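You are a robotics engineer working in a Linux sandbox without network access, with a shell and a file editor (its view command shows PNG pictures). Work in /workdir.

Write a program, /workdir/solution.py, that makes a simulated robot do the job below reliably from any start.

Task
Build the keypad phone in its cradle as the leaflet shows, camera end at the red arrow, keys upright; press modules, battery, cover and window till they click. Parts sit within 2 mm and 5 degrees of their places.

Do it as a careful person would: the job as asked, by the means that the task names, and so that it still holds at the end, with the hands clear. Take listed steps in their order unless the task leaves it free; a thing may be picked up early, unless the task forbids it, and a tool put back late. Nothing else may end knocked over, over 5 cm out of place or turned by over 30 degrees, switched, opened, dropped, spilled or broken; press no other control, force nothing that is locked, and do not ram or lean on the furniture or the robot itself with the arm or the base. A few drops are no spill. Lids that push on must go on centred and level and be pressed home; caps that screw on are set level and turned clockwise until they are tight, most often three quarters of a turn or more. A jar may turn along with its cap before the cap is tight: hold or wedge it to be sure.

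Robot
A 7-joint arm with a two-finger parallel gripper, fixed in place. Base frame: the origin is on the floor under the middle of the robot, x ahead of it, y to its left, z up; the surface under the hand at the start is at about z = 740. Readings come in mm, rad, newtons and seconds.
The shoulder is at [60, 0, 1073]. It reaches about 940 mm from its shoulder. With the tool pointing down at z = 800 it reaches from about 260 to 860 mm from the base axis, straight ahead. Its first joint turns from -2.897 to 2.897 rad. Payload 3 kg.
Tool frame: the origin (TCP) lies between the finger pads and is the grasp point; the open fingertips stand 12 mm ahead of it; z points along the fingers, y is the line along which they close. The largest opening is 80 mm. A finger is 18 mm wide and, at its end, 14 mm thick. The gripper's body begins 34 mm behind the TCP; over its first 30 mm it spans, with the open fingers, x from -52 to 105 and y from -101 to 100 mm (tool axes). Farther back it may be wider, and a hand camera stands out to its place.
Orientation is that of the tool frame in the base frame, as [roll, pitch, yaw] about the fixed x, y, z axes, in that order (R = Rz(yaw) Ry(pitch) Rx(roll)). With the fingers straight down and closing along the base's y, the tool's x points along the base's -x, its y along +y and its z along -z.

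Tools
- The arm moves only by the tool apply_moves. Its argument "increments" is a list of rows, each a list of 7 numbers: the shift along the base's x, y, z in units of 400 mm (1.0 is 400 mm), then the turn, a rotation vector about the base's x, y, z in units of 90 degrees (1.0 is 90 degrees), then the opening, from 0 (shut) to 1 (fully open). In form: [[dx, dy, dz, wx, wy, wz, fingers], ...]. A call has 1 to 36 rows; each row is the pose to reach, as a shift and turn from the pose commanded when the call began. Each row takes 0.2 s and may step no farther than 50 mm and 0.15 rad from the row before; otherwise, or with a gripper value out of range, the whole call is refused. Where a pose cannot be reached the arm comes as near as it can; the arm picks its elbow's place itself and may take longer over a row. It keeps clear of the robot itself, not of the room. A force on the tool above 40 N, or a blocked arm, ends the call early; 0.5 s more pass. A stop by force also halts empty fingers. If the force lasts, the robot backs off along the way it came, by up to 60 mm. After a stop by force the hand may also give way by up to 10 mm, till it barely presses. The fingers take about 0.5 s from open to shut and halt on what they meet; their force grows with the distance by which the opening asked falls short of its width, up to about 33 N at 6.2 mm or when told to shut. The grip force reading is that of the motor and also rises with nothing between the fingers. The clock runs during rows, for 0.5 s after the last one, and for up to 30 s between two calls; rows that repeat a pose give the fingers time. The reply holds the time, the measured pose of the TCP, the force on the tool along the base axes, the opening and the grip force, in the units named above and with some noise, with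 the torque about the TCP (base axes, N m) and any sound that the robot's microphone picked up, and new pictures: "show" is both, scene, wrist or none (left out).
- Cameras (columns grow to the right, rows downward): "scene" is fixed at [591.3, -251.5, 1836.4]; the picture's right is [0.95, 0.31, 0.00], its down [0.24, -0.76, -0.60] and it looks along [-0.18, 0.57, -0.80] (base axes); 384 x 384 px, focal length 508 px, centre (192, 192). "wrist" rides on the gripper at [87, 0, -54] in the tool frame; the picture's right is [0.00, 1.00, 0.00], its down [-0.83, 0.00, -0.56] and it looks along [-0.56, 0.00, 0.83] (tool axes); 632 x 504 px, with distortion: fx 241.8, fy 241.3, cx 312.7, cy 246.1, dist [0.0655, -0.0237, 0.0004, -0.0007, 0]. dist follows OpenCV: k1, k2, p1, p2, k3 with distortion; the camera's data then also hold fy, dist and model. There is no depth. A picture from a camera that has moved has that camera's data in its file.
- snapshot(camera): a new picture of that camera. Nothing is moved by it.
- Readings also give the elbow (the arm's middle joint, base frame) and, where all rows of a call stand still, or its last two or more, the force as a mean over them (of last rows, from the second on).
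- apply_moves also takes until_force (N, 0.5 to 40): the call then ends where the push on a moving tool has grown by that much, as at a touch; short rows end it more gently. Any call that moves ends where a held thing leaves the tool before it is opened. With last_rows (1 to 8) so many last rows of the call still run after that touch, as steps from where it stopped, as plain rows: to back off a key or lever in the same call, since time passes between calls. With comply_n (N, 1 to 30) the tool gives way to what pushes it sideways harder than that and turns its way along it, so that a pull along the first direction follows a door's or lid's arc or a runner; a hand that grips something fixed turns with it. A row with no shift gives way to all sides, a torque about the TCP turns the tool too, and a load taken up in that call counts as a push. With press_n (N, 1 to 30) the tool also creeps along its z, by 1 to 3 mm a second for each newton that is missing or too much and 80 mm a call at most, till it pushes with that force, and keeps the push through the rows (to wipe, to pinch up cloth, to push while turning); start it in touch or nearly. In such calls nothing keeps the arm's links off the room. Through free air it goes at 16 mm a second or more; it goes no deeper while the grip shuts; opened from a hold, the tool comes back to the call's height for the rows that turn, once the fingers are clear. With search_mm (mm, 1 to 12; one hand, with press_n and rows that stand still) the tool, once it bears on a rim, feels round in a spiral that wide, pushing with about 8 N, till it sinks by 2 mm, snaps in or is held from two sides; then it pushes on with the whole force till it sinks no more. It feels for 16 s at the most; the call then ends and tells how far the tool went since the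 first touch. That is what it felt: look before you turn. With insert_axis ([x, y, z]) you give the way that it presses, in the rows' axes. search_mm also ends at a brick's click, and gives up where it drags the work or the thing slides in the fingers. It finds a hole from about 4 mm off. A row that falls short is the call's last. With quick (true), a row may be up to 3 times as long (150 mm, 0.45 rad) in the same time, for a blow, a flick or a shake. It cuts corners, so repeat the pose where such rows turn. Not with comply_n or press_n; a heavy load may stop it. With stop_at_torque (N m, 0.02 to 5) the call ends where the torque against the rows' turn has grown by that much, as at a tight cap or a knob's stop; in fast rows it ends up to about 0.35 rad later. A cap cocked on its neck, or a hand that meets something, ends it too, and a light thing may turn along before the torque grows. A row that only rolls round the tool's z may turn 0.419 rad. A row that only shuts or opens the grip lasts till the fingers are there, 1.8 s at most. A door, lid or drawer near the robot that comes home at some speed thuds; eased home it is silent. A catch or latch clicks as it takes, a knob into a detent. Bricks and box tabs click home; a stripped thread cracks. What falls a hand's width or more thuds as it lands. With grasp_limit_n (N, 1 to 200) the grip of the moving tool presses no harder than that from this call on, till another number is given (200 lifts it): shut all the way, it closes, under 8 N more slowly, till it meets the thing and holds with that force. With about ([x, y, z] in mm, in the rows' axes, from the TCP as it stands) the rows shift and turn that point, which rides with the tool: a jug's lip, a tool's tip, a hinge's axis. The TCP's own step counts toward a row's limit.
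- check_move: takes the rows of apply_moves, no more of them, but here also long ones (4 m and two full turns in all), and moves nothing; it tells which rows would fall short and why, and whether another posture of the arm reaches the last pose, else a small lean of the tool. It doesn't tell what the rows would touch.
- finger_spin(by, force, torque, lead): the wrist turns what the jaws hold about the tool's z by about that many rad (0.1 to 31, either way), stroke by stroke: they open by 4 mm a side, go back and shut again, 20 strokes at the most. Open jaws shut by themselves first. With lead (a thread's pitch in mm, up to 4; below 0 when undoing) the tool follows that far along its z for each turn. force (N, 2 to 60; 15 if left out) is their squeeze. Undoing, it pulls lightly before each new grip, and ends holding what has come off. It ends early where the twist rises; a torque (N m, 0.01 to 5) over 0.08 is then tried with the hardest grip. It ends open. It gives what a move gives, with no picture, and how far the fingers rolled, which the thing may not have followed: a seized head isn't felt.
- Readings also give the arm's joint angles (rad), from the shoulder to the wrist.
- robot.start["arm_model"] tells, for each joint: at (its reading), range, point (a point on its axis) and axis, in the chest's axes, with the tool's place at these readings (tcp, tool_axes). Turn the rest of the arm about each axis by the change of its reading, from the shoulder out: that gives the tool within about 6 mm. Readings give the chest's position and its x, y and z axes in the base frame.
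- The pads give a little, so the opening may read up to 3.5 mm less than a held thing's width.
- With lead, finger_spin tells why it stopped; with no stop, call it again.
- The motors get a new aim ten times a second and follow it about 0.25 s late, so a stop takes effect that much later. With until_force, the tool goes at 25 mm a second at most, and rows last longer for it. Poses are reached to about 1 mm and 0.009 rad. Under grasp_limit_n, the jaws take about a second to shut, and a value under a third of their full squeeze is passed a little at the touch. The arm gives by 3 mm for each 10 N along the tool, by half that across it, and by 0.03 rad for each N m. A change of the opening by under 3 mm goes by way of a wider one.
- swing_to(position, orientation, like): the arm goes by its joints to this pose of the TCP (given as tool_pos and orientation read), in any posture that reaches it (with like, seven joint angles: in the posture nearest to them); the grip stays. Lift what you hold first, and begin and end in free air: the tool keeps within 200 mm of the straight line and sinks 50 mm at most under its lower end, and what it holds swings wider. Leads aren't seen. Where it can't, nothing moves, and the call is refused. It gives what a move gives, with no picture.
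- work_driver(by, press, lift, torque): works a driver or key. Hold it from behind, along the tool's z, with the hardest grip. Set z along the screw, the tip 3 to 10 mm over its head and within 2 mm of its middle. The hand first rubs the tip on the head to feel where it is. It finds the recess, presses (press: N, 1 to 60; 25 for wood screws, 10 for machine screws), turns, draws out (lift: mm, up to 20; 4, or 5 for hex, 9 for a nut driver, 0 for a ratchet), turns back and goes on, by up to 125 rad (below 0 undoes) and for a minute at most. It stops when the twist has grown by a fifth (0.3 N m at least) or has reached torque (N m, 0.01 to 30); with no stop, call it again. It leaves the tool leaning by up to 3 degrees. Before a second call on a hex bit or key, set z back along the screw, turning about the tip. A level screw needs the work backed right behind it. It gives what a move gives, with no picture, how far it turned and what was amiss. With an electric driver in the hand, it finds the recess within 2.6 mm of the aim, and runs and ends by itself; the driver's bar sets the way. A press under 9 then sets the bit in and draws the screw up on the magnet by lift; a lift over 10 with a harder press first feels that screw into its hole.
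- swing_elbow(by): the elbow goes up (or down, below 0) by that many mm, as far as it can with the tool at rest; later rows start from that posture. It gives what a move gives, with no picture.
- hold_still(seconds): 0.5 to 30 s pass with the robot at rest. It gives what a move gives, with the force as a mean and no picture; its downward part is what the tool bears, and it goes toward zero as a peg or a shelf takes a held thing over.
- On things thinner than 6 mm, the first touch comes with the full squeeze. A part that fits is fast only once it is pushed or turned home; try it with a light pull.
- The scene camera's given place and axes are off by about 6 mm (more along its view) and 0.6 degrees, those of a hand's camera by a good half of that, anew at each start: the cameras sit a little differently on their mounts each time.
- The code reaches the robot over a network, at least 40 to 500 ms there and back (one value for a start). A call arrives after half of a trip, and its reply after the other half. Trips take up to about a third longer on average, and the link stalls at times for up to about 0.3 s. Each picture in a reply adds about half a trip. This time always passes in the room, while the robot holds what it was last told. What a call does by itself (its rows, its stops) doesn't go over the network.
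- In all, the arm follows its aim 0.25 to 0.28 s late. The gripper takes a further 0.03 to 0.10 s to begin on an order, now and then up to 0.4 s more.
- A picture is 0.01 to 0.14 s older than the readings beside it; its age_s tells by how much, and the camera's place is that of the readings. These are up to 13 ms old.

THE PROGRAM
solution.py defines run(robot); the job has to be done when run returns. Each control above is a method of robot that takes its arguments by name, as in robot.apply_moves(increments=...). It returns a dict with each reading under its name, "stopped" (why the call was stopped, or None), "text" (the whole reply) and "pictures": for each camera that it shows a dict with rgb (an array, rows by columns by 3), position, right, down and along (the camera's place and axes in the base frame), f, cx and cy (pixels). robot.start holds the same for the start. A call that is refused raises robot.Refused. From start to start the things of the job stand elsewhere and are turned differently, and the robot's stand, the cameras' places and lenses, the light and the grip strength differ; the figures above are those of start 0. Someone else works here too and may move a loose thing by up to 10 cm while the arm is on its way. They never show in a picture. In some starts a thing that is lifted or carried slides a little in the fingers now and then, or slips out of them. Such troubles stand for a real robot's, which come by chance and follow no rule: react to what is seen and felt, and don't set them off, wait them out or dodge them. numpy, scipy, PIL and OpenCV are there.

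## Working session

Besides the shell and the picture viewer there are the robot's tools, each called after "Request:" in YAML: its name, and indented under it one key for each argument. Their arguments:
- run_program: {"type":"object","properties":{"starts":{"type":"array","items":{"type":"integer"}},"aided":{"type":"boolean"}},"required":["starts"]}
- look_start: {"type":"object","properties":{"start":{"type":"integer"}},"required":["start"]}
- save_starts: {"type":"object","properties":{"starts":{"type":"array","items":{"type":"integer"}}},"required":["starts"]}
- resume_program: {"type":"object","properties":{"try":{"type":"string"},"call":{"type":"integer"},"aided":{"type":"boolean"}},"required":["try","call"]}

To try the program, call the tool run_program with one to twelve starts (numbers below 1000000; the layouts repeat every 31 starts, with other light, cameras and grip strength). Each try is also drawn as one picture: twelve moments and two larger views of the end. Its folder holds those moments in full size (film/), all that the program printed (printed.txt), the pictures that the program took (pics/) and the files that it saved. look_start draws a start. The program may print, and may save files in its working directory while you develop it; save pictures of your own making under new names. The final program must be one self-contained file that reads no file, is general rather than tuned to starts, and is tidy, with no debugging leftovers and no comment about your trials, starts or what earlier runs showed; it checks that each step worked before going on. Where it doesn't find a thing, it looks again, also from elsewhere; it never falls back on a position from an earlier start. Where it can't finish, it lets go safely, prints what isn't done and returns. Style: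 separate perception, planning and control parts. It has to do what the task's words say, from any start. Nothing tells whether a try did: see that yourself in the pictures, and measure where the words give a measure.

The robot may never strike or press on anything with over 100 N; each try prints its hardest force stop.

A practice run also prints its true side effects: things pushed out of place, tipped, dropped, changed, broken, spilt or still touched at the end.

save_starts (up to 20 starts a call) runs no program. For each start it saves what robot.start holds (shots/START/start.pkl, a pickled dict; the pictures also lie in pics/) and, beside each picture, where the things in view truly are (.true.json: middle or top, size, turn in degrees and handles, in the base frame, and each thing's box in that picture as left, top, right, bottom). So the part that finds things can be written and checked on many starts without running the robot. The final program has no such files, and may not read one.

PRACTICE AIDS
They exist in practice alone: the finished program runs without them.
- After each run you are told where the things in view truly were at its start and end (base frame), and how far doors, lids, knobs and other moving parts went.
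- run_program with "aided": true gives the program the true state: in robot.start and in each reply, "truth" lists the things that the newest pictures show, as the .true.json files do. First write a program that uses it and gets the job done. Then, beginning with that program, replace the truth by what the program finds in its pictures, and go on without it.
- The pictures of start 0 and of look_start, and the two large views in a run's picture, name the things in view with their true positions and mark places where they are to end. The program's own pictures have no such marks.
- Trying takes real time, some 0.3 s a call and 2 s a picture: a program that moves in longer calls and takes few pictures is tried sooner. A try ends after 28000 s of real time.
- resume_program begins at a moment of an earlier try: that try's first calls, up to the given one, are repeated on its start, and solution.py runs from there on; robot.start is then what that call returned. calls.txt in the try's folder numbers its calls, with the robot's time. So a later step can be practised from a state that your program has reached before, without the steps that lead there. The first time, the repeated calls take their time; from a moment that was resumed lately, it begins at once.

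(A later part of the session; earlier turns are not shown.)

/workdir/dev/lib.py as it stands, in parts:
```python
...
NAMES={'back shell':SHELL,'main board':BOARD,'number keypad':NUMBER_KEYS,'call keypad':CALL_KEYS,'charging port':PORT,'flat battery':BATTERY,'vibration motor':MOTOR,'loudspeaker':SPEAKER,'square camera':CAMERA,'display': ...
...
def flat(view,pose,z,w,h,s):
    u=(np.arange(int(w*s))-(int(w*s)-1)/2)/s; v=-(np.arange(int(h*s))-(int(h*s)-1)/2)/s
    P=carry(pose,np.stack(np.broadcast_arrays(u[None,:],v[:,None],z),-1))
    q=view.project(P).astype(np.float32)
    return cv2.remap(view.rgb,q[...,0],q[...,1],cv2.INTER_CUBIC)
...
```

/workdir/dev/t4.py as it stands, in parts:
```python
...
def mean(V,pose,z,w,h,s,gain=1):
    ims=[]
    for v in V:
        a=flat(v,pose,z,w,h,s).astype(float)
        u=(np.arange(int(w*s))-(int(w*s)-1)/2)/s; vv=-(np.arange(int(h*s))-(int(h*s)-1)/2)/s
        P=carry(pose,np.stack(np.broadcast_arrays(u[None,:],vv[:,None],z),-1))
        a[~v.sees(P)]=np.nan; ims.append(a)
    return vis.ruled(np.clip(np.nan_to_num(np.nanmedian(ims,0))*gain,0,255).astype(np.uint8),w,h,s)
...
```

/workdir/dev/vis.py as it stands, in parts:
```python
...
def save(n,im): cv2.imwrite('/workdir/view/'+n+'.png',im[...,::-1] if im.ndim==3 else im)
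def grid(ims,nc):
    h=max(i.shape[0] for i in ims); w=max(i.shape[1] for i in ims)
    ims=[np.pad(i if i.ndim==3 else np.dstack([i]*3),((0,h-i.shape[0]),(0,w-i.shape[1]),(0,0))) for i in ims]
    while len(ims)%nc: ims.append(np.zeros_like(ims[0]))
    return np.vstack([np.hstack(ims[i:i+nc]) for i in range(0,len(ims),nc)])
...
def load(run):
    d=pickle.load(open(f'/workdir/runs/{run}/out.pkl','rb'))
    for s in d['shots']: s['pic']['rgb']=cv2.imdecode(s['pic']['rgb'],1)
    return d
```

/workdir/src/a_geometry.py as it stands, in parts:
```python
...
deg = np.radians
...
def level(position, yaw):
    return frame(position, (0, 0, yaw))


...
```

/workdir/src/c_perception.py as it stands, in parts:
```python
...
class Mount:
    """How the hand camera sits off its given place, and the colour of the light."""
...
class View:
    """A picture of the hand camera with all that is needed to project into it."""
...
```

```bash
cd /workdir && cat src/g_arm.py dev/debug.py dev/mech.py dev/e6.py
```

```text
# ======================================================================================
# Control
# ======================================================================================

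class Arm:
    """The robot, moved by absolute poses of its tool."""

    GIVE = 0.3              # mm by which the arm gives along the tool for each newton

    def __init__(self, robot):
        self.robot, self.mount = robot, Mount()
        self.chance = np.random.default_rng(0)
        self.bias = np.zeros(3)
        self.opening = min(robot.start["finger_gap"], 80.0)
        self.snaps = self.pops = 0
        self.read(robot.start)
        self.aim = self.tool

    def read(self, reply):
        """Takes in a reply.  The tool's pose is kept in the frame in which the hand camera's place is given."""
        self.reply, self.gap, self.view = reply, reply["finger_gap"], None
        self.joints = np.array(reply["joint angles"])
        self.force = np.array(reply.get("mean force") or reply["contact_force"], float)
        text = reply.get("text") or ""
        heard = " ".join(line for line in text.splitlines() if line.startswith("heard"))
        self.snaps += heard.count("snap") + heard.count("click")
        self.pops += heard.count("pop")
        self.halted = bool(reply.get("stopped")) or "out of reach" in text
        picture = (reply.get("pictures") or {}).get("wrist")
        if picture is None:
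            self.tool = frame(reply["tool_pos"] + self.bias, Rotation.from_euler("xyz", reply["orientation"]).as_matrix())
        else:
            self.view = View(picture, self.gap, self.mount)
            self.tool, self.bias = self.view.tool, self.view.tool[:3, 3] - reply["tool_pos"]

    def rows_to(self, poses):
        return [[*((pose[:3, 3] - self.aim[:3, 3]) / 400).tolist(),
                 *(turn_of(pose[:3, :3] @ self.aim[:3, :3].T) / (np.pi / 2)).tolist(),
                 float(np.clip(self.opening / 80, 0, 1))] for pose in poses]

    def send(self, poses, **options):
        """One call.  Rows count from the pose last commanded, which is not reported and so is followed here."""
        self.read(self.robot.apply_moves(increments=self.rows_to(poses), **options))
        loaded = np.linalg.norm(self.force) > 2.5
        if self.halted:
            self.aim = self.tool
        elif "press_n" in options:
            self.aim = raised(self.tool, -self.GIVE * self.force[2])
        elif loaded:
            self.aim = poses[-1]
        else:
            lag = offset(self.tool, poses[-1])
            lag *= 0.35 if np.linalg.norm(lag[:3]) < 2 else 1
            self.aim = poses[-1] @ frame(lag[:3], lag[3:])
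        return not self.halted

    def move(self, *waypoints, step=40.0, turn=0.13, opening=None, rest=0, look=False, **options):
        """Goes through the waypoints in straight lines; tells whether nothing halted it."""
        if opening is not None:
            self.opening = opening
        poses = interpolate([self.aim, *waypoints], step, turn) or [self.aim]
        poses += poses[-1:] * max(rest, look)
        while poses:
            batch, poses = poses[:36], poses[36:]
            if not self.send(batch, **({"show": "wrist"} if look and not poses else {}), **options):
                return False
        return True

    def glide(self, *waypoints, step=4.0, **options):
        """Like move, but with the compliant controller, whose short steps land more exactly."""
        return self.move(*waypoints, step=step, comply_n=30, **options)

    def look(self, *waypoints, **options):
        self.move(*waypoints, look=True, **options)
        if self.view is None:
            self.move(look=True)
        return self.view

    def settle(self, target, tolerance=0.2, lever=20.0, tries=10):
        """Brings the tool to rest on the target.  Tiny steps are not followed, so each try swings out and back."""
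        self.glide(target, rest=1)
        for count in range(tries):
            error = offset(self.tool, target)
            if np.hypot(*error[:2]) + lever * max(abs(error[5]) - 0.004, 0) < tolerance * (1 + count / tries):
                return True
            aim = self.aim @ frame(-error[:3] / (1.5 + count), -error[3:] / (1.5 + count))
            swing = self.chance.choice((-1, 1), 3) * self.chance.uniform(1.3, 2.5, 3)
            swing[:2] *= np.abs(self.tool[:2, 3] - target[:2, 3]) > tolerance / 2
            self.send([shifted(aim, (*swing[:2], 0)), aim], comply_n=30)
        return False
import pickle, time
np.set_printoptions(precision=2,suppress=True,linewidth=160)
NAMES={'back shell':SHELL,'main board':BOARD,'number keypad':NUMBER_KEYS,'call keypad':CALL_KEYS,'charging port':PORT,'flat battery':BATTERY,'vibration motor':MOTOR,'loudspeaker':SPEAKER,'square camera':CAMERA,'display':DISPLAY,'earpiece':EARPIECE,'front cover':COVER,'screen window':WINDOW}
def true_pose(t): return level([*t['centre'][:2],t['foot_top_z'][0]+(0 if t['tilt']==0 else 3)],deg(t['yaw']))
def six(v): return '[%.2f %.2f %.2f | %.1f %.1f %.1f]'%tuple(np.array(v)*[1,1,1,1e3,1e3,1e3])
def down(position,yaw,lean=0.0):
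    x=heading(yaw); z=-UP
    return frame(position,np.column_stack([x,np.cross(z,x),z]))@frame(turn=(0,lean,0))
class Spy:
    def __init__(s,robot): s.r=robot; s.start=robot.start; s.n=0; s.T={}; s.note(robot.start); s.Refused=robot.Refused; s.verbose=False
    def note(s,r):
        for t in r.get('truth') or []: s.T[t['name']]=t
    def __getattr__(s,name):
        f=getattr(s.r,name)
        def call(**k):
            r=f(**k); s.n+=1; s.note(r)
            if name!='check_move':
                extra=[l for l in r['text'].split('\n') if not any(l.startswith(p) for p in ('time_s','tool_pos','orientation','contact_force','moment','finger_gap','gripper_force','joint','elbow','chest','mean force'))]
                extra=[l for l in extra if l.strip() and 'picture' not in l.lower()[:12] and '.png' not in l and not l.startswith('stops so far')]
                if extra or r['stopped']: print('   #%d'%s.n,r['stopped'],' / '.join(extra)[:300])
            return r
        return call
def tr(n):
    t=robot.T[[k for k,s in NAMES.items() if s is n][0]]; return t['centre'],t['yaw'],t['tilt'],t['foot_top_z']
def setup(r,state=None):
    global robot,arm,B
    robot=Spy(r); arm=Arm(robot); T=robot.T
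    if state:
        st=pickle.load(open(state,'rb')); arm.mount.error,arm.mount.tint=st['error'],st['tint']; arm.bias=st['bias']; arm.read(r.start); arm.aim=st['aim']; arm.opening=st['opening']; robot.n=st['n']
        B={s:Body(s,st['poses'][s.name],LYING) for s in [*NAMES.values(),CRADLE]}; robot.T.update({**st['T'],**robot.T})
        return st.get('extra')
    def over(c,h,head,lean):
        R=down((0,0,0),head+np.pi,deg(lean)); return arm.look(shifted(R,np.array([c[0],c[1],745+h])-carry(R,CAMERA_SEAT[:3,3])))
    cr=level((417.7,487.2,740),deg(-45)); head=deg(45)
    V=[over(carry(cr,(u,-30,0)),270,head,16) for u in (0,-210,210)]
    arm.mount.tint=np.median(V[0].rgb[485:495,250:380].reshape(-1,3),0); arm.mount.tint/=arm.mount.tint.mean()
    F=pickle.load(open('/workdir/dev/fits.pkl','rb'))['010_start10'][2]
    B={sh:Body(sh,true_pose(T[n]) if T[n]['tilt']==0 else F[n],(1,1,0.7 if T[n]['tilt']==0 else 3,*([0.002 if T[n]['tilt']==0 else 0.1]*2),0.02)) for n,sh in NAMES.items()}
    B[CRADLE]=Body(CRADLE,cr,(2,2,.7,.002,.002,.02))
    big=[B[s] for s in (SHELL,BOARD,WINDOW,CRADLE,SPEAKER,CALL_KEYS)]
    fit(big,V,(8,6,4,3,2),calibrate=True)
    for a in (90,0,-90):
        P=down(carry(cr,(0,0,110)),head+np.pi+deg(a)); V.append(arm.look(P@frame((-60,0,0))))
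    fit(big,V,(4,3,2),calibrate=True); fit(list(B.values()),V,(3,2,1.5),calibrate=True); print(six(offset(arm.mount.error,np.eye(4))))
    print(' '.join('%s %.2f %.1f;'%(s.name,b.match,b.pose[2,3]) for s,b in B.items()))
    arm.move(down(carry(cr,(0,0,90)),head+np.pi))
def mark(extra=None):
    print('MARK',robot.n)
    pickle.dump(dict(error=arm.mount.error,tint=arm.mount.tint,bias=arm.bias,aim=arm.aim,opening=arm.opening,n=robot.n,T=robot.T,extra=extra,poses={s.name:b.pose for s,b in B.items()}),open('state%d.pkl'%robot.n,'wb'))
def grip_pose(x,y,tip,phi): return down((x,y,tip+TIP),deg(phi))
def up(z): return raised(arm.aim,max(0,z-arm.aim[2,3]))
def pick(sh,G,width,force=15):
    b=B[sh]; t=b.pose@G
    A=arm.look(up(max(t[2,3]+25,800)),raised(t@frame((-65,0,0)),25),opening=width+6)
    b.spread=np.array(LYING) if tilt_of(b.pose)<0.01 else np.array(LOOSE); b.spread[2]=.5 if tilt_of(b.pose)<0.01 and sh not in (SHELL,COVER) else 5; b.prior=frame([*b.pose[:2,3],754 if sh not in (SHELL,COVER) else b.pose[2,3]],b.pose[:3,:3]); b.pose=b.prior; vote(b,[A],(3,3,0),.06); fit([b],[A],(2,1.5))
    t=b.pose@G
    Bv=arm.look(raised(t,25),raised(t,8)); fit([b],[A,Bv],(2,1.5,1.5))
    print('pick',sh.name,b.pose[:3,3],round(b.match,2))
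    t=b.pose@G; arm.glide(raised(t,4),t,rest=2)
    for k in range(4):
        e=offset(arm.tool,t)
        if abs(e[2])<.25 and abs(e[1])<.5: break
        arm.send([raised(arm.aim,2),arm.aim@frame(-e[:3]/2)],comply_n=30)
    print('  at',k,six(offset(arm.tool,t)),arm.force)
    arm.move(opening=0,grasp_limit_n=force,rest=6); print('  shut',arm.gap,arm.reply['gripper_force'],arm.force,six(offset(arm.tool,t)))
    held=inverse(arm.tool)@b.pose
    v=arm.look(raised(arm.aim,20),step=8)
    h=Body(sh,v.tool@held,(1,1,.15,.02,.02,.05)); fit([h],[v],(3,2,1.5)); print('  held',six(offset(h.pose,v.tool@held)),round(h.match,2),arm.gap)
    return inverse(v.tool)@h.pose
def bring(sh,held,base,seat,fixed=()):
    t=base.pose@seat@inverse(held)
    A=arm.look(up(t[2,3]+25),raised(t@frame((-65,0,0)),25),step=25)
    base.prior=base.pose; base.spread=np.array((2,2,.5,.003,.003,.02))
    blk=lambda v:[sh.box(v.tool@held,.5)]+[s.box(B[s].pose,.3) for s in fixed]
    A.blockers+=blk(A); fit([base],[A],(4,3,2))
    t=base.pose@seat@inverse(held)
    v=arm.look(raised(t,25),raised(t,10),step=25)
    h=Body(sh,v.tool@held,(1,1,.15,.02,.02,.05)); fit([h],[v],(3,2,1.5)); print('  held',six(offset(h.pose,v.tool@held)),round(h.match,2),arm.gap)
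    held=inverse(v.tool)@h.pose
    v.blockers+=blk(v); fit([base],[A,v],(3,2,1.5)); print('  base',base.pose[:3,3],round(base.match,2))
    return held
def where(tag,held,goal): print('  '+tag,six(offset(arm.tool@held,goal)),arm.force,arm.gap,robot.n)
def inspect(sh,base,seat,t):
    arm.move(raised(t,10),step=4)
    Bv=arm.look(raised(t,15),opening=70); A=arm.look(raised(t,25),raised(t@frame((-65,0,0)),25))
    b=Body(sh,base.pose@seat,(2,2,2,.2,.2,.1)); vote(b,[A,Bv],(3,3,3),.06); fit([b],[A,Bv],(2,1.5,1.5)); print('  lies',six(offset(b.pose,base.pose@seat)),round(b.match,2),tr(sh)); B[sh]=b

def descend(t,held,goal,z0,z1,limit=6,tol=.2,lever=20):
    ok=arm.settle(raised(t,z0),tol,lever); where('hover %s'%ok,held,goal); n=arm.snaps; z=z0
    while z>z1+.01 and arm.force[2]<limit and arm.snaps==n:
        dz=min(.8,z-z1); z-=dz; arm.glide(raised(arm.aim,-dz),rest=2); where('down %.1f'%z,held,goal)
def release(w):
    if arm.force[2]>2: arm.glide(raised(arm.aim,.3*arm.force[2]-.4),rest=2)
    arm.move(opening=w,rest=3); print('  open',arm.gap,arm.force)
def press(t,limit=14,z0=3):
    arm.move(up(t[2,3]+12)); arm.move(raised(t,12),opening=0,rest=3); arm.glide(raised(t,z0),rest=1); n=arm.snaps; log=[]
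    while arm.force[2]<limit and arm.snaps==n and len(log)<12:
        arm.glide(raised(arm.aim,-.9),rest=2); log.append('%.1f:%.1f'%(arm.tool[2,3]-t[2,3],arm.force[2]))
    if arm.snaps>n:
        arm.glide(raised(arm.aim,-1.5),rest=2); log.append('snap %.1f:%.1f'%(arm.tool[2,3]-t[2,3],arm.force[2]))
    print('  press',*log); arm.move(raised(t,10),step=4)
def run(r):
    setup(r); placed=[]
    def do(sh,base,seat,G,w,force,z0,z1,limit,P=(),tol=.2,plimit=14):
        seat=frame(seat); base=B[base]
        held=bring(sh,pick(sh,G,w,force),base,seat,placed); goal=base.pose@seat; t=goal@inverse(held); n=arm.snaps
        descend(t,held,goal,z0,z1,limit,tol,max(sh.size)/2); release(w+2); inspect(sh,base,seat,t)
        for p in P:
            if arm.snaps==n or sh is COVER: press(B[sh].pose@p,plimit)
        if P: inspect(sh,base,seat,t)
        placed.append(sh); mark()
    do(SHELL,CRADLE,(0,0,12),grip_pose(0,0,4.5,270),56,25,4,-1.5,2,tol=.5); placed.clear()
    do(CAMERA,SHELL,(0,49,2.2),grip_pose(0,-8,3,270),12,25,3.5,-1,3.5,[grip_pose(0,-8,5,270)])
    do(PORT,SHELL,(0,-53,2.2),grip_pose(0,0,3.6,270),28,20,5,2.5,2,[grip_pose(0,3.5,5,270)])
    do(SPEAKER,SHELL,(0,29,2.2),grip_pose(0,0,3.6,180),15,20,3.5,-1,3.5,[grip_pose(0,0,5,270)])
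    do(MOTOR,SHELL,(0,11,2.2),grip_pose(0,0,3,270),15,20,3.5,-1,3.5,[grip_pose(0,0,5,270)])
    do(BATTERY,SHELL,(0,-21,2.2),grip_pose(0,0,3.8,180),46,20,3.5,0,2,[grip_pose(0,0,5,180)])
    do(BOARD,SHELL,(0,0,7.3),grip_pose(0,-5,2.6,270),49.4,20,7,-2,3); placed.clear()
    do(EARPIECE,BOARD,(0,53.5,2.2),grip_pose(0,0,3,180),6,20,3.5,-1.5,3.5,[grip_pose(0,0,5,180)])
    do(DISPLAY,BOARD,(0,28.5,2.2),grip_pose(0,0,3,270),42,20,3.5,-1.5,3.5,[grip_pose(0,0,6,270)])
    do(CALL_KEYS,BOARD,(0,-2,2.2),grip_pose(0,0,4,270),42,20,3.5,-1.5,3)
    do(NUMBER_KEYS,BOARD,(0,-33.5,2.2),grip_pose(0,0,4,270),42,20,3.5,-1.5,3)
    do(COVER,BOARD,(0,0,1.5),grip_pose(0,0,4,270),56,20,9,-2,5,[grip_pose(0,9,8.4,270)],plimit=25); placed.clear()
    do(WINDOW,COVER,(0,28.5,8.4),grip_pose(0,0,.8,270),44,15,3.5,0,2,[grip_pose(0,0,2,270)])
```

```bash
cd /workdir && cat dev/lib.py dev/e7.py dev/t10.py; ls runs runs/017_start0 runs/016_start10 | head -80; ls shots/0 shots/0/pics; cat shots/0/pics/*scene*.true.json | head -c 3000
```

```text
import glob,sys,pickle
sys.path.insert(0,'/workdir/dev')
for f in sorted(glob.glob('/workdir/src/[a-z]_*.py')): exec(compile(open(f).read(),f,'exec'))
import vis
from vis import save,grid,load
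np.set_printoptions(precision=2,suppress=True,linewidth=160)
NAMES={'back shell':SHELL,'main board':BOARD,'number keypad':NUMBER_KEYS,'call keypad':CALL_KEYS,'charging port':PORT,'flat battery':BATTERY,'vibration motor':MOTOR,'loudspeaker':SPEAKER,'square camera':CAMERA,'display':DISPLAY,'earpiece':EARPIECE,'front cover':COVER,'screen window':WINDOW}
def true_pose(t): return level([*t['centre'][:2],t['foot_top_z'][0]+(0 if t['tilt']==0 else 3)],deg(t['yaw']))
def overlay(view,bodies,zoom=4,pad=12,size=None,reach=1.5,blockers=()):
    px=np.vstack([view.project(box_corners(b.shape.box(b.pose))) for b in bodies])
    lo=np.maximum(px.min(0)-pad,0).astype(int); hi=np.minimum(px.max(0)+pad,(632,504)).astype(int)
    if (hi-lo).min()<4: return np.zeros((10,10,3),np.uint8)
    if size: zoom=size/max(hi-lo)
    im=cv2.resize(view.rgb[lo[1]:hi[1],lo[0]:hi[0]],None,fx=zoom,fy=zoom,interpolation=cv2.INTER_CUBIC)
    for b in bodies:
        e=find_edges(view,b,reach,blockers)
        if not e.expected: continue
        err,_,w=edge_errors(view,b,e)
        for q,er,wt in zip(view.project(w),err,e.weight):
            c=(255,0,255) if wt==0 else (0,255,255) if abs(er)<0.7 else (255,0,0)
            cv2.circle(im,tuple(((q-lo+0.5)*zoom-0.5).round().astype(int).tolist()),1,c,-1)
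    return im
def flat(view,pose,z,w,h,s):
    u=(np.arange(int(w*s))-(int(w*s)-1)/2)/s; v=-(np.arange(int(h*s))-(int(h*s)-1)/2)/s
    P=carry(pose,np.stack(np.broadcast_arrays(u[None,:],v[:,None],z),-1))
    q=view.project(P).astype(np.float32)
    return cv2.remap(view.rgb,q[...,0],q[...,1],cv2.INTER_CUBIC)
import json,os
def state(run,n=None):
    fs=sorted(glob.glob(f'/workdir/runs/{run}/state*.pkl'),key=lambda f:int(f.split('state')[-1][:-4] or 0))
    return pickle.load(open(fs[-1] if n is None else f'/workdir/runs/{run}/state{n}.pkl','rb'))
def pic(run,n,mount=None,gap=80):
    p=json.load(open(f'/workdir/runs/{run}/pics/{n:03d}_wrist.json')); p['rgb']=cv2.imread(f'/workdir/runs/{run}/pics/{n:03d}_wrist.png')[...,::-1].copy()
    for k in ('position','right','down','along','dist'): p[k]=np.array(p[k])
    return View(p,gap,mount or Mount())
def mount_of(st):
    m=Mount(); m.error,m.tint=st['error'],st['tint']; return m
def six(v): return '[%.2f %.2f %.2f | %.1f %.1f %.1f]'%tuple(np.array(v)*[1,1,1,1e3,1e3,1e3])
def eye_over(point,height,facing,lean):
    turn=downward((0,0,0),facing+np.pi,lean)
    return shifted(turn,np.array([point[0],point[1],740+height])-carry(turn,CAMERA_SEAT[:3,3]))
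def run(r):
    robot=Spy(r); arm=Arm(robot); shots=[]
    def look(*p,**k):
        v=arm.look(*p,**k); q=dict(arm.reply['pictures']['wrist']); q['rgb']=cv2.imencode('.png',q['rgb'])[1]; shots.append(dict(pic=q,gap=arm.gap,joints=arm.joints)); return v
    p=robot.start['pictures']['scene']; aim=p['position']+p['along']*(740-p['position'][2])/p['along'][2]
    head=bearing(aim); v=look(eye_over(min(np.hypot(*aim[:2]),680)*heading(head),345,head,deg(14)))
    t=np.median(v.rgb[485:495,250:380].reshape(-1,3),0); arm.mount.tint=t/t.mean()
    C=candidates(v,CRADLE,np.r_[v.camera[:2,3],740],330,LYING); cr=C[0].pose; w=right_way_round([v],CRADLE,cr)
    print([round(float(c.rating),2) for c in C],cr[:3,3],round(np.degrees(yaw_of(cr))),round(w,2))
    if cr[:2,1]@cr[:2,3]<0: cr=cr@level((0,0,0),np.pi)
    head=yaw_of(cr)+np.pi/2
    for u in (-210,210,0): look(eye_over(carry(cr,(u,-30,0)),275,head,deg(16)))
    c=np.r_[cr[:2,3],740]
    for a in (70,0,-70): look(downward(c+110*UP,head+np.pi+deg(a))@frame((-55,0,0)))
    P=downward(c+(12+TIP)*UP,head+np.pi); arm.move(raised(P,40),raised(P,12),opening=10)
    arm.move(raised(P,-12),step=1.5,until_force=2); a=(arm.tool[2,3],arm.force[2]); arm.glide(raised(arm.aim,-2),step=1,rest=2); print('touch',a,arm.tool[2,3],arm.force); z=arm.tool[2,3]
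    arm.move(raised(P,40))
    pickle.dump(dict(shots=shots,truth=robot.T,touch=z,start={k:v for k,v in robot.start.items() if k not in('pictures',)}),open('out.pkl','wb'))
from lib import *
import time
F=pickle.load(open('/workdir/dev/fits.pkl','rb'))
R={}
for run,(err,tint,poses) in F.items():
    d=load(run); m=Mount(); m.tint=tint
    V=[View(s['pic'],s['gap'],m) for s in d['shots'][:4]]
    t=time.time()
    c=candidates(V[0],CRADLE,np.r_[V[0].camera[:2,3],740],330,LYING); print(run,tint,'cradle',[(round(b.rating,2),b.pose[:2,3].round(),round(np.degrees(yaw_of(b.pose)))) for b in c],d['mid'][:2].round())
    for n,sh in NAMES.items():
        z=744 if sh in(SHELL,COVER) else 754
        C=[]
        for v in V[1:]: C+=[(b.rating,b.pose) for b in candidates(v,sh,np.r_[v.camera[:2,3],z],230,LOOSE if z<750 else LYING)]
        good=[(s,p) for s,p in C if np.linalg.norm(p[:2,3]-poses[n][:2,3])<14]; bad=[(s,p) for s,p in C if np.linalg.norm(p[:2,3]-poses[n][:2,3])>=14]
        g=max(good,key=lambda x:x[0]) if good else (0,np.eye(4)); b=max(bad,key=lambda x:x[0]) if bad else (0,np.eye(4))
        near=min(poses,key=lambda k:np.linalg.norm(poses[k][:2,3]-b[1][:2,3]))
        dy=wrap((yaw_of(g[1])-yaw_of(poses[n]))*sh.symmetry)/sh.symmetry
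        R.setdefault(n,[]).append('%.2f/%.2f %4.0f %s'%(g[0],b[0],np.degrees(dy),near[-5:] if np.linalg.norm(poses[near][:2,3]-b[1][:2,3])<60 else '  -  '))
    print(time.time()-t)
for n,r in R.items(): print('%16s'%n,' | '.join(r))
runs:
002_start1
004_start10
005_start10
006_start10
007_start10
008_start10
009_start10
010_start0
010_start10
010_start18
010_start29
010_start4
010_start7
011_start10
012_start10
013_start0
013_start10
014_start10
015_start10
016_start10
017_start0
017_start1
017_start10
017_start11
017_start2
017_start3
017_start4
017_start5
017_start6
017_start7
017_start8
017_start9

runs/016_start10:
calls.txt
film
film.png
pics
printed.txt
solution.py
state123.pkl
state146.pkl
state179.pkl
state206.pkl
state227.pkl
state253.pkl
state276.pkl
state29.pkl
state301.pkl
state343.pkl
state366.pkl
state53.pkl
state86.pkl

runs/017_start0:
calls.txt
film
film.png
out.pkl
pics
printed.txt
solution.py
shots/0:
pics
start.pkl

shots/0/pics:
000_scene.json
000_scene.png
000_scene.true.json
000_wrist.json
000_wrist.png
000_wrist.true.json
{"time_s": 0.0, "things": [{"name": "back shell", "centre": [387.0, 632.0, 751.0], "size": [56.0, 124.0, 13.0], "yaw": -57.0, "tilt": 0, "foot_top_z": [745.0, 758.0], "box": [191, 153, 239, 178]}, {"name": "main board", "centre": [327.0, 724.0, 756.0], "size": [51.0, 119.0, 4.0], "yaw": -57.0, "tilt": 0, "foot_top_z": [754.0, 758.0], "box": [182, 126, 226, 146]}, {"name": "number keypad", "centre": [428.0, 326.0, 758.0], "size": [46.0, 45.0, 9.0], "yaw": -40.0, "tilt": 0, "foot_top_z": [754.0, 763.0], "box": [184, 249, 209, 272]}, {"name": "call keypad", "centre": [501.0, 265.0, 758.0], "size": [46.0, 16.0, 9.0], "yaw": -40.0, "tilt": 0, "foot_top_z": [754.0, 763.0], "box": [210, 282, 227, 301]}, {"name": "charging port", "centre":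 [186.0, 592.0, 756.0], "size": [28.0, 9.0, 5.0], "yaw": -57.0, "tilt": 0, "foot_top_z": [754.0, 759.0]}, {"name": "flat battery", "centre": [252.0, 545.0, 757.0], "size": [34.0, 46.0, 5.0], "yaw": -57.0, "tilt": 0, "foot_top_z": [754.0, 759.0], "box": [149, 168, 168, 182]}, {"name": "loudspeaker", "centre": [237.0, 624.0, 756.0], "size": [26.0, 15.0, 5.0], "yaw": -57.0, "tilt": 0, "foot_top_z": [754.0, 759.0]}, {"name": "square camera", "centre": [199.0, 683.0, 756.0], "size": [12.0, 12.0, 5.0], "yaw": -57.0, "tilt": 0, "foot_top_z": [754.0, 759.0]}, {"name": "display", "centre": [541.0, 336.0, 757.0], "size": [42.0, 36.0, 6.0], "yaw": -40.0, "tilt": 0, "foot_top_z": [754.0, 760.0], "box": [232, 259, 254, 280]}, {"name": "earpiece", "centre": [591.0, 294.0, 757.0], "size": [16.0, 6.0, 5.0], "yaw": -40.0, "tilt": 0, "foot_top_z": [754.0, 759.0]}, {"name": "front cover", "centre": [510.0, 449.0, 750.0], "size": [56.0, 124.0, 10.0], "yaw": -58.0, "tilt": 0, "foot_top_z": [745.0, 755.0], "box": [216, 215, 268, 244]}, {"name": "screen window", "centre": [620.0, 400.0, 755.0], "size": [44.0, 38.0, 2.0], "yaw": -40.0, "tilt": 0, "foot_top_z": [754.0, 756.0], "box": [269, 246, 292, 267]}, {"name": "parts board", "centre": [287.0, 647.0, 747.0], "size": [220.0, 300.0, 14.0], "yaw": -57.0, "tilt": 0, "foot_top_z": [740.0, 754.0], "box": [124, 118, 245, 196]}, {"name": "parts board", "centre": [540.0, 356.0, 747.0], "size": [220.0, 300.0, 14.0], "yaw": -40.0, "tilt": 0, "foot_top_z": [740.0, 754.0], "box": [169, 207, 320, 334]}]}
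```

View /workdir/start0/pics/000_scene.png

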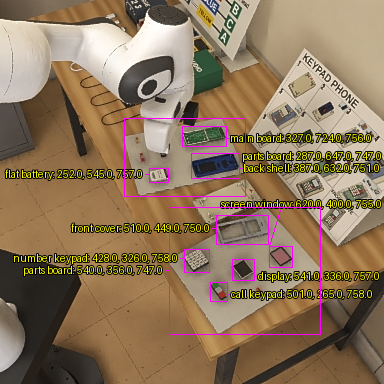

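View /workdir/start0/pics/000_wrist.png

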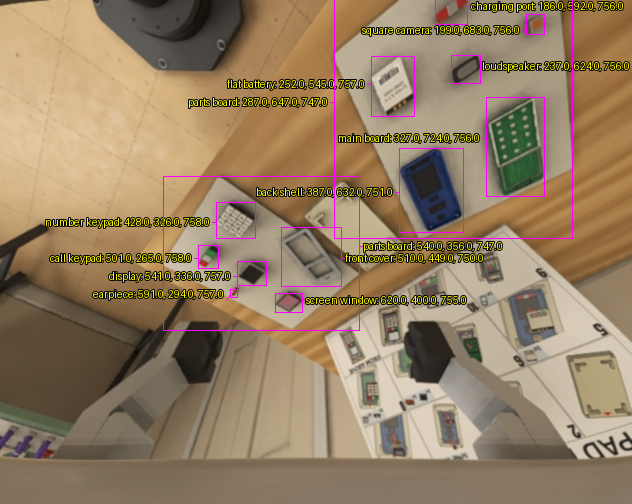

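```bash
cd /workdir && cat dev/vis.py | head -60; cat > dev/t20.py <<'E'
from lib import *
ims=[]
for k in range(12):
    d=load('017_start%d'%k); m=Mount()
    V=[View(s['pic'],s['gap'],m) for s in d['shots']]
    T=d['truth']
    c=np.mean([t['centre'] for n,t in T.items() if n in NAMES],0)
    P=level((c[0],c[1],745),deg(-45))
    a=flat(V[1],P,0,760,520,0.8); b=flat(V[2],P,0,760,520,0.8); 
    im=np.hstack([a[:,:304],b[:,304:]]) 
    cv2.putText(im,str(k),(5,25),0,0.9,(255,0,0),2)
    ims.append(im)
save('m1',grid(ims[:6],2)); save('m2',grid(ims[6:],2))
E
cd dev && python t20.py
```

```text
import numpy as np, cv2, pickle
def project(pic,P):
    P=np.asarray(P,float)-np.asarray(pic['position'])
    z=P@np.asarray(pic['along']); x=P@np.asarray(pic['right'])/z; y=P@np.asarray(pic['down'])/z
    if 'dist' in pic:
        k1,k2,p1,p2,k3=pic['dist']; r2=x*x+y*y; k=1+k1*r2+k2*r2*r2+k3*r2**3
        x,y=x*k+2*p1*x*y+p2*(r2+2*x*x), y*k+p1*(r2+2*y*y)+2*p2*x*y
        bad=(z<=0)|(r2>3.2); x=np.where(bad,1e3,x)
    return np.stack([pic['cx']+pic['f']*x,pic['cy']+pic.get('fy',pic['f'])*y],-1)
def ortho(pic,c,ex,ey,w,h,s,interp=cv2.INTER_CUBIC):
    """w,h in mm, s px/mm; ey up"""
    u=(np.arange(int(w*s))-(int(w*s)-1)/2)/s; v=-(np.arange(int(h*s))-(int(h*s)-1)/2)/s
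    P=np.asarray(c)+u[None,:,None]*np.asarray(ex)+v[:,None,None]*np.asarray(ey)
    q=project(pic,P).astype(np.float32)
    return cv2.remap(pic['rgb'],q[...,0],q[...,1],interp)
def axes(deg):
    y=np.radians(deg); return np.array([np.cos(y),np.sin(y),0]),np.array([-np.sin(y),np.cos(y),0])
def save(n,im): cv2.imwrite('/workdir/view/'+n+'.png',im[...,::-1] if im.ndim==3 else im)
def grid(ims,nc):
    h=max(i.shape[0] for i in ims); w=max(i.shape[1] for i in ims)
    ims=[np.pad(i if i.ndim==3 else np.dstack([i]*3),((0,h-i.shape[0]),(0,w-i.shape[1]),(0,0))) for i in ims]
    while len(ims)%nc: ims.append(np.zeros_like(ims[0]))
    return np.vstack([np.hstack(ims[i:i+nc]) for i in range(0,len(ims),nc)])
from scipy.spatial.transform import Rotation as Rot
def corrected(p,x):
    R0=np.column_stack([p[k] for k in('right','down','along')]); q=dict(p)
    R=R0@Rot.from_rotvec(x[3:6]).as_matrix()
    q['position']=p['position']+R0@np.asarray(x[:3]); q['right'],q['down'],q['along']=R.T
    return q
X10=[-0.2471, 1.1939, 7.7411, 0.0001, 0.0008, 0.0062]
def ruled(im,w,h,s,step=10):
    im=np.ascontiguousarray(im)
    H,W=im.shape[:2]
    for x in np.arange(-int(w/2/step)*step,w/2,step):
        u=int(round((W-1)/2+x*s)); cv2.line(im,(u,0),(u,8),(255,0,255),1); cv2.putText(im,'%g'%x,(u-8,20),0,0.35,(255,0,255),1)
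        for y in np.arange(-int(h/2/step)*step,h/2,step):
            v=int(round((H-1)/2-y*s)); cv2.circle(im,(u,v),1,(255,0,255),-1)
    for y in np.arange(-int(h/2/step)*step,h/2,step):
        v=int(round((H-1)/2-y*s)); cv2.putText(im,'%g'%y,(2,v+4),0,0.35,(255,0,255),1)
    return im
def avg(pics,c,yaw,w,h,s,gain=1,cut=320):
    ex,ey=axes(yaw); ims=[]
    for p in pics:
        p=dict(p); im=p['rgb'].astype(np.float32).copy(); im[cut:]=np.nan; p['rgb']=im
        a=ortho(p,c,ex,ey,w,h,s,cv2.INTER_LINEAR); a[a.sum(2)==0]=np.nan; ims.append(a)
    import warnings
    with warnings.catch_warnings():
        warnings.simplefilter('ignore')
        return ruled(np.clip(np.nan_to_num(np.nanmedian(ims,0))*gain,0,255).astype(np.uint8),w,h,s)
def load(run):
    d=pickle.load(open(f'/workdir/runs/{run}/out.pkl','rb'))
    for s in d['shots']: s['pic']['rgb']=cv2.imdecode(s['pic']['rgb'],1)
    return d
```

View /workdir/view/m1.png

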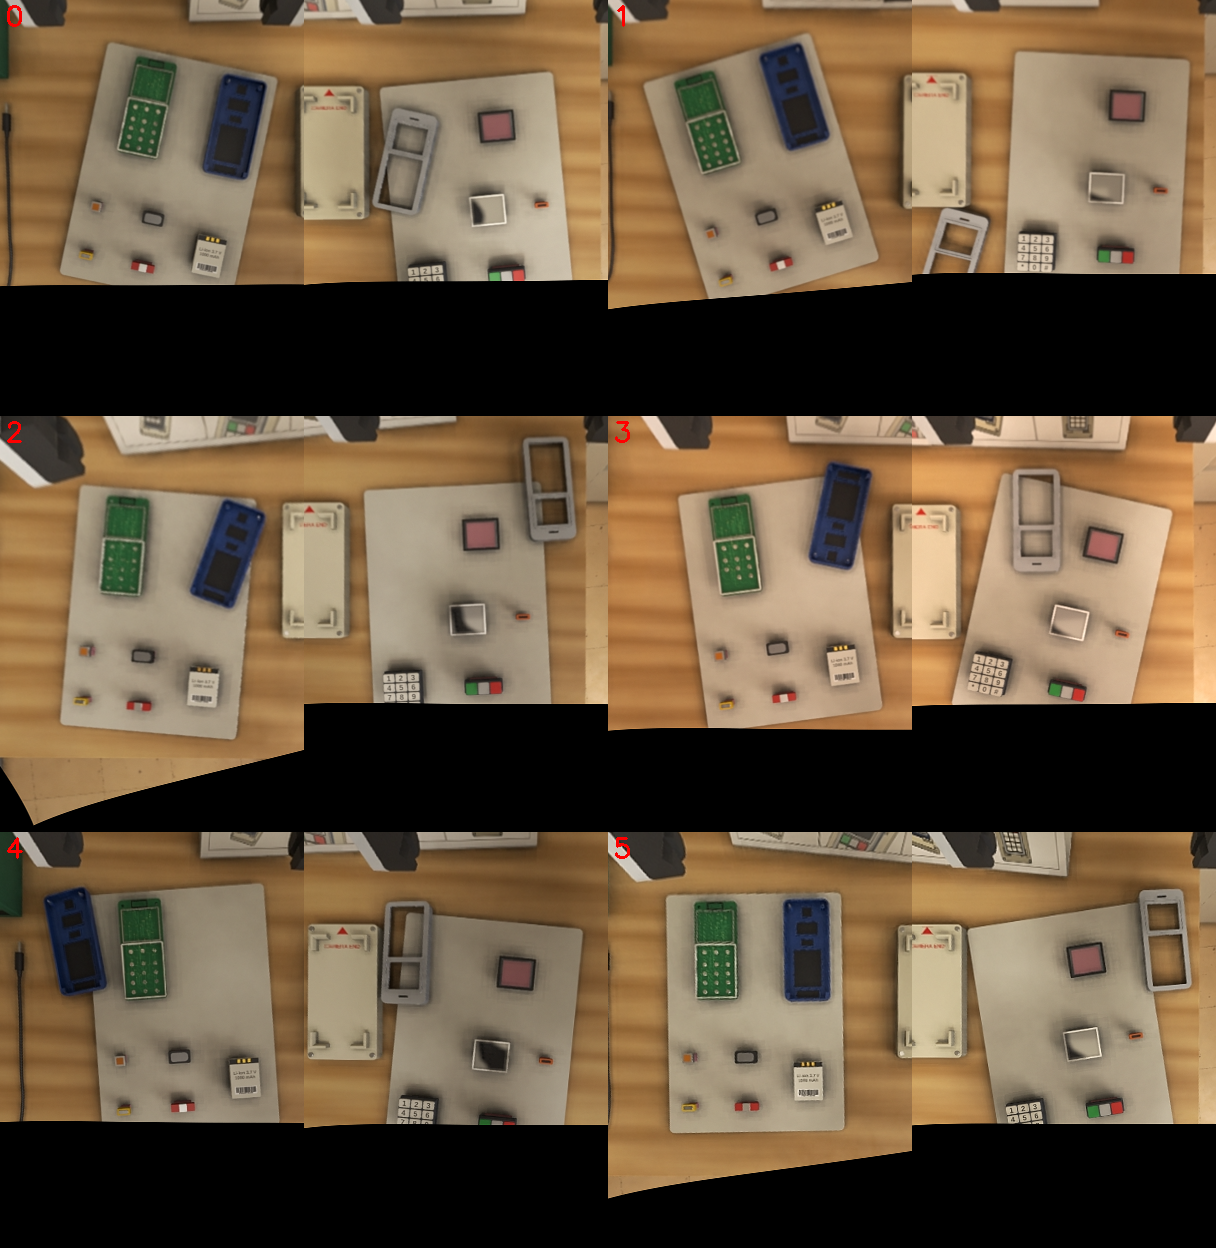

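View /workdir/view/m2.png

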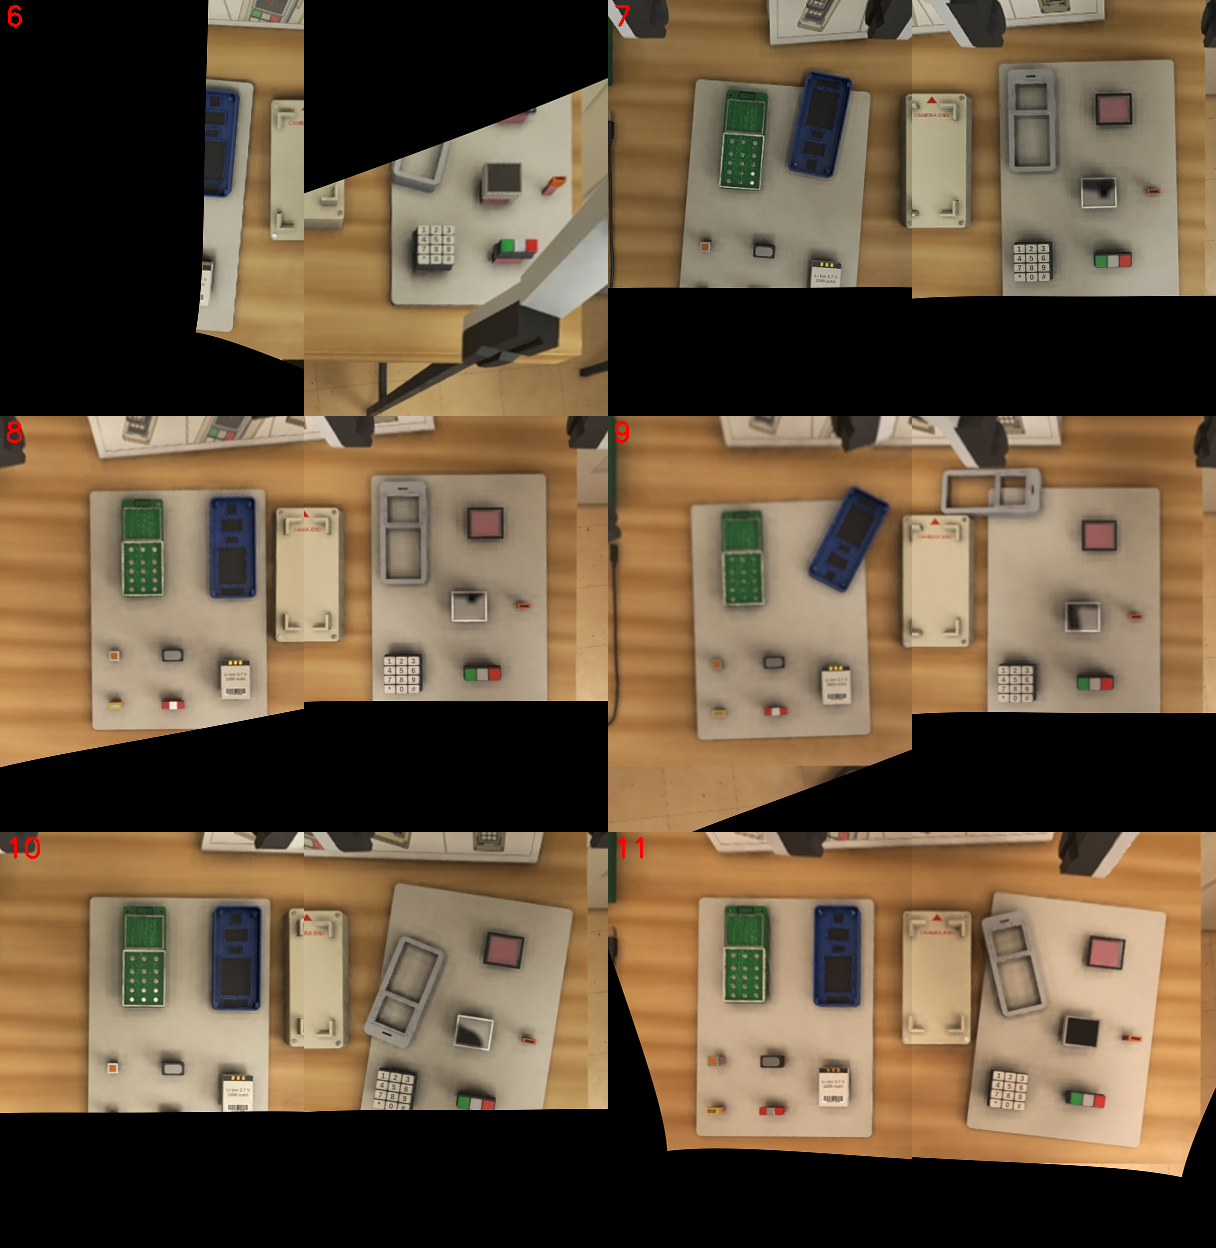

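```bash
cd /workdir/dev && cat > t21.py <<'E'
from lib import *
for k in range(31):
    s=pickle.load(open(f'../shots/{k}/start.pkl','rb')); p=s['pictures']['scene']
    aim=p['position']+p['along']*(740-p['position'][2])/p['along'][2]
    T=[t for f in ('scene','wrist') for t in json.load(open(f'../shots/{k}/pics/000_{f}.true.json'))['things']]
    m={tuple(t['centre']) for t in T if t['name']=='parts board'}
    mid=np.mean(list(m),0)
    print(k,np.array(s['chest position']),aim[:2].round(),mid[:2].round(),len(m),(mid-aim)[:2].round(),np.array(s['tool_pos']).round(),sorted({t['name'] for t in T}-set(NAMES)-{'parts board'}))
d=load('017_start4')
for n,t in d['truth'].items():
    if n not in NAMES: print(t)
d=load('017_start6'); save('a',d['shots'][0]['pic']['rgb'])
E
python t21.py
```

```text
0 [   0.    -0.1 1073.2] [338. 537.] [414. 502.] 2 [ 76. -36.] [ 332.  451. 1049.] []
1 [   0.1   -0.1 1073. ] [293. 559.] [237. 686.] 1 [-56. 127.] [ -20.  435. 1001.] []
numpy/_core/fromnumeric.py:3860: RuntimeWarning: Mean of empty slice.
  return _methods._mean(a, axis=axis, dtype=dtype,
numpy/_core/_methods.py:144: RuntimeWarning: invalid value encountered in scalar divide
  ret = ret.dtype.type(ret / rcount)
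Traceback (most recent call last):
  File "/workdir/dev/t21.py", line 8, in <module>
    print(k,np.array(s['chest position']),aim[:2].round(),mid[:2].round(),len(m),(mid-aim)[:2].round(),np.array(s['tool_pos']).round(),sorted({t['name'] for t in T}-set(NAMES)-{'parts board'}))
                                                          ~~~^^^^
IndexError: invalid index to scalar variable.
```

View /workdir/view/a.png

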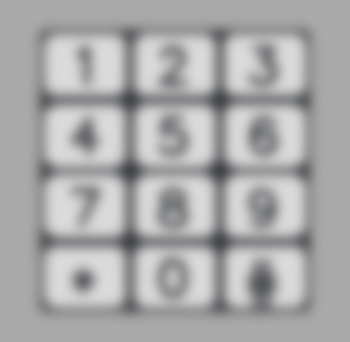

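```bash
cd /workdir/dev && cat > t21.py <<'E'
from lib import *
for k in range(31):
    s=pickle.load(open(f'../shots/{k}/start.pkl','rb')); p=s['pictures']['scene']
    aim=p['position']+p['along']*(740-p['position'][2])/p['along'][2]
    T=[t for f in ('scene','wrist') for t in json.load(open(f'../shots/{k}/pics/000_{f}.true.json'))['things']]
    m={tuple(t['centre']) for t in T if t['name']=='parts board'}
    mid=np.mean(list(m),0) if len(m)==2 else np.zeros(3)
    print(k,s['chest position'],aim[:2].round(),mid[:2].round(),np.array(s['tool_pos']).round(),sorted({t['name'] for t in T}-set(NAMES)-{'parts board'}))
d=load('017_start4')
for n,t in d['truth'].items():
    if n not in NAMES: print(t)
d=load('017_start6'); save('a',d['shots'][0]['pic']['rgb'])
E
python t21.py
```

```text
0 [0.0, -0.1, 1073.2] [338. 537.] [414. 502.] [ 332.  451. 1049.] []
1 [0.1, -0.1, 1073.0] [293. 559.] [0. 0.] [ -20.  435. 1001.] []
2 [-0.1, -0.1, 1073.1] [408. 744.] [0. 0.] [ 391.  125. 1046.] []
3 [0.0, 0.1, 1072.8] [457. 435.] [0. 0.] [456. 274. 986.] []
4 [-0.3, -0.1, 1073.1] [504. 442.] [412. 508.] [381. 301. 993.] []
5 [0.1, -0.1, 1073.1] [444. 662.] [0. 0.] [ 390.  156. 1063.] []
6 [-0.1, 0.1, 1072.9] [413. 599.] [0. 0.] [ 402.   86. 1078.] []
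7 [-0.0, -0.2, 1073.1] [500. 366.] [0. 0.] [ 450.  129. 1049.] []
8 [0.1, -0.0, 1072.9] [278. 611.] [0. 0.] [ 81. 447. 996.] ['black audio lead']
9 [-0.2, 0.0, 1073.0] [292. 716.] [0. 0.] [ 55. 476. 980.] ['black audio lead']
10 [-0.0, 0.0, 1073.2] [429. 337.] [388. 448.] [ 360.  428. 1069.] ['leaflet']
11 [-0.0, 0.1, 1073.1] [627. 511.] [0. 0.] [ 131.  362. 1088.] []
12 [0.1, 0.1, 1072.9] [507. 410.] [477. 490.] [ 406.  348. 1010.] []
13 [-0.1, 0.1, 1073.0] [351. 485.] [0. 0.] [ 101.  498. 1010.] ['black audio lead']
14 [-0.0, 0.2, 1073.2] [563. 416.] [0. 0.] [ 195.  376. 1006.] []
15 [-0.2, -0.0, 1072.9] [348. 423.] [0. 0.] [ 387.  293. 1041.] []
16 [-0.0, -0.0, 1073.0] [283. 553.] [0. 0.] [  47.  403. 1074.] []
17 [-0.0, -0.1, 1072.9] [414. 425.] [0. 0.] [ 420.  370. 1000.] ['leaflet']
18 [0.1, 0.2, 1073.1] [425. 614.] [0. 0.] [ 555.   -4. 1071.] []
19 [-0.0, -0.1, 1073.1] [489. 440.] [0. 0.] [ 439.  290. 1009.] []
20 [0.1, -0.0, 1073.0] [524. 299.] [454. 414.] [ 355.  433. 1085.] ['leaflet']
21 [0.3, 0.0, 1072.9] [472. 427.] [424. 498.] [429. 343. 983.] []
22 [-0.1, 0.1, 1072.8] [397. 445.] [0. 0.] [ 332.  416. 1054.] []
23 [0.1, 0.0, 1073.2] [211. 583.] [0. 0.] [ -51.  483. 1061.] []
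24 [0.2, -0.0, 1073.0] [323. 588.] [455. 476.] [ 369.  315. 1059.] []
25 [-0.2, 0.1, 1073.0] [410. 492.] [0. 0.] [515. 218. 981.] []
26 [0.0, -0.0, 1073.0] [416. 525.] [527. 458.] [ 359.  326. 1067.] []
27 [-0.1, -0.1, 1072.9] [477. 390.] [0. 0.] [426. 233. 994.] []
28 [-0.0, 0.1, 1072.9] [206. 688.] [0. 0.] [  75.  431. 1002.] ['black audio lead']
29 [0.0, 0.1, 1073.0] [397. 456.] [357. 500.] [ 364.  426. 1040.] ['leaflet']
30 [0.0, 0.1, 1073.2] [750. 320.] [0. 0.] [ 468. -234. 1070.] []
{'name': 'parts board', 'centre': [293.0, 655.0, 747.0], 'size': [220.0, 300.0, 14.0], 'yaw': -41.0, 'tilt': 0, 'foot_top_z': [740.0, 754.0]}
{'name': 'leaflet', 'centre': [659.0, 701.0, 873.0], 'size': [420.0, 193.0, 265.0], 'yaw': -43.0, 'tilt': 0, 'foot_top_z': [740.0, 1005.0]}
{'name': 'light switch rocker', 'centre': [873.0, 662.0, 1143.0], 'handles': [[874.0, 663.0, 1123.0]], 'moves': 'turns', 'axis': [0.71, -0.71, 0.0], 'pivot': [874.0, 663.0, 1143.0], 'now': 7.0, 'shut_open': [-7.0, 7.0]}
{'name': 'black plug', 'centre': [193.0, 842.0, 744.0], 'size': [8.0, 8.0, 44.0], 'yaw': -45.0, 'tilt': 90, 'foot_top_z': [740.0, 748.0]}
{'name': 'black audio lead', 'centre': [87.0, 766.0, 742.0], 'corners': [[179.0, 828.0, 744.0], [149.0, 858.0, 744.0], [12.0, 711.0, 742.0], [32.0, 690.0, 742.0]], 'top_z': 744.0}
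```

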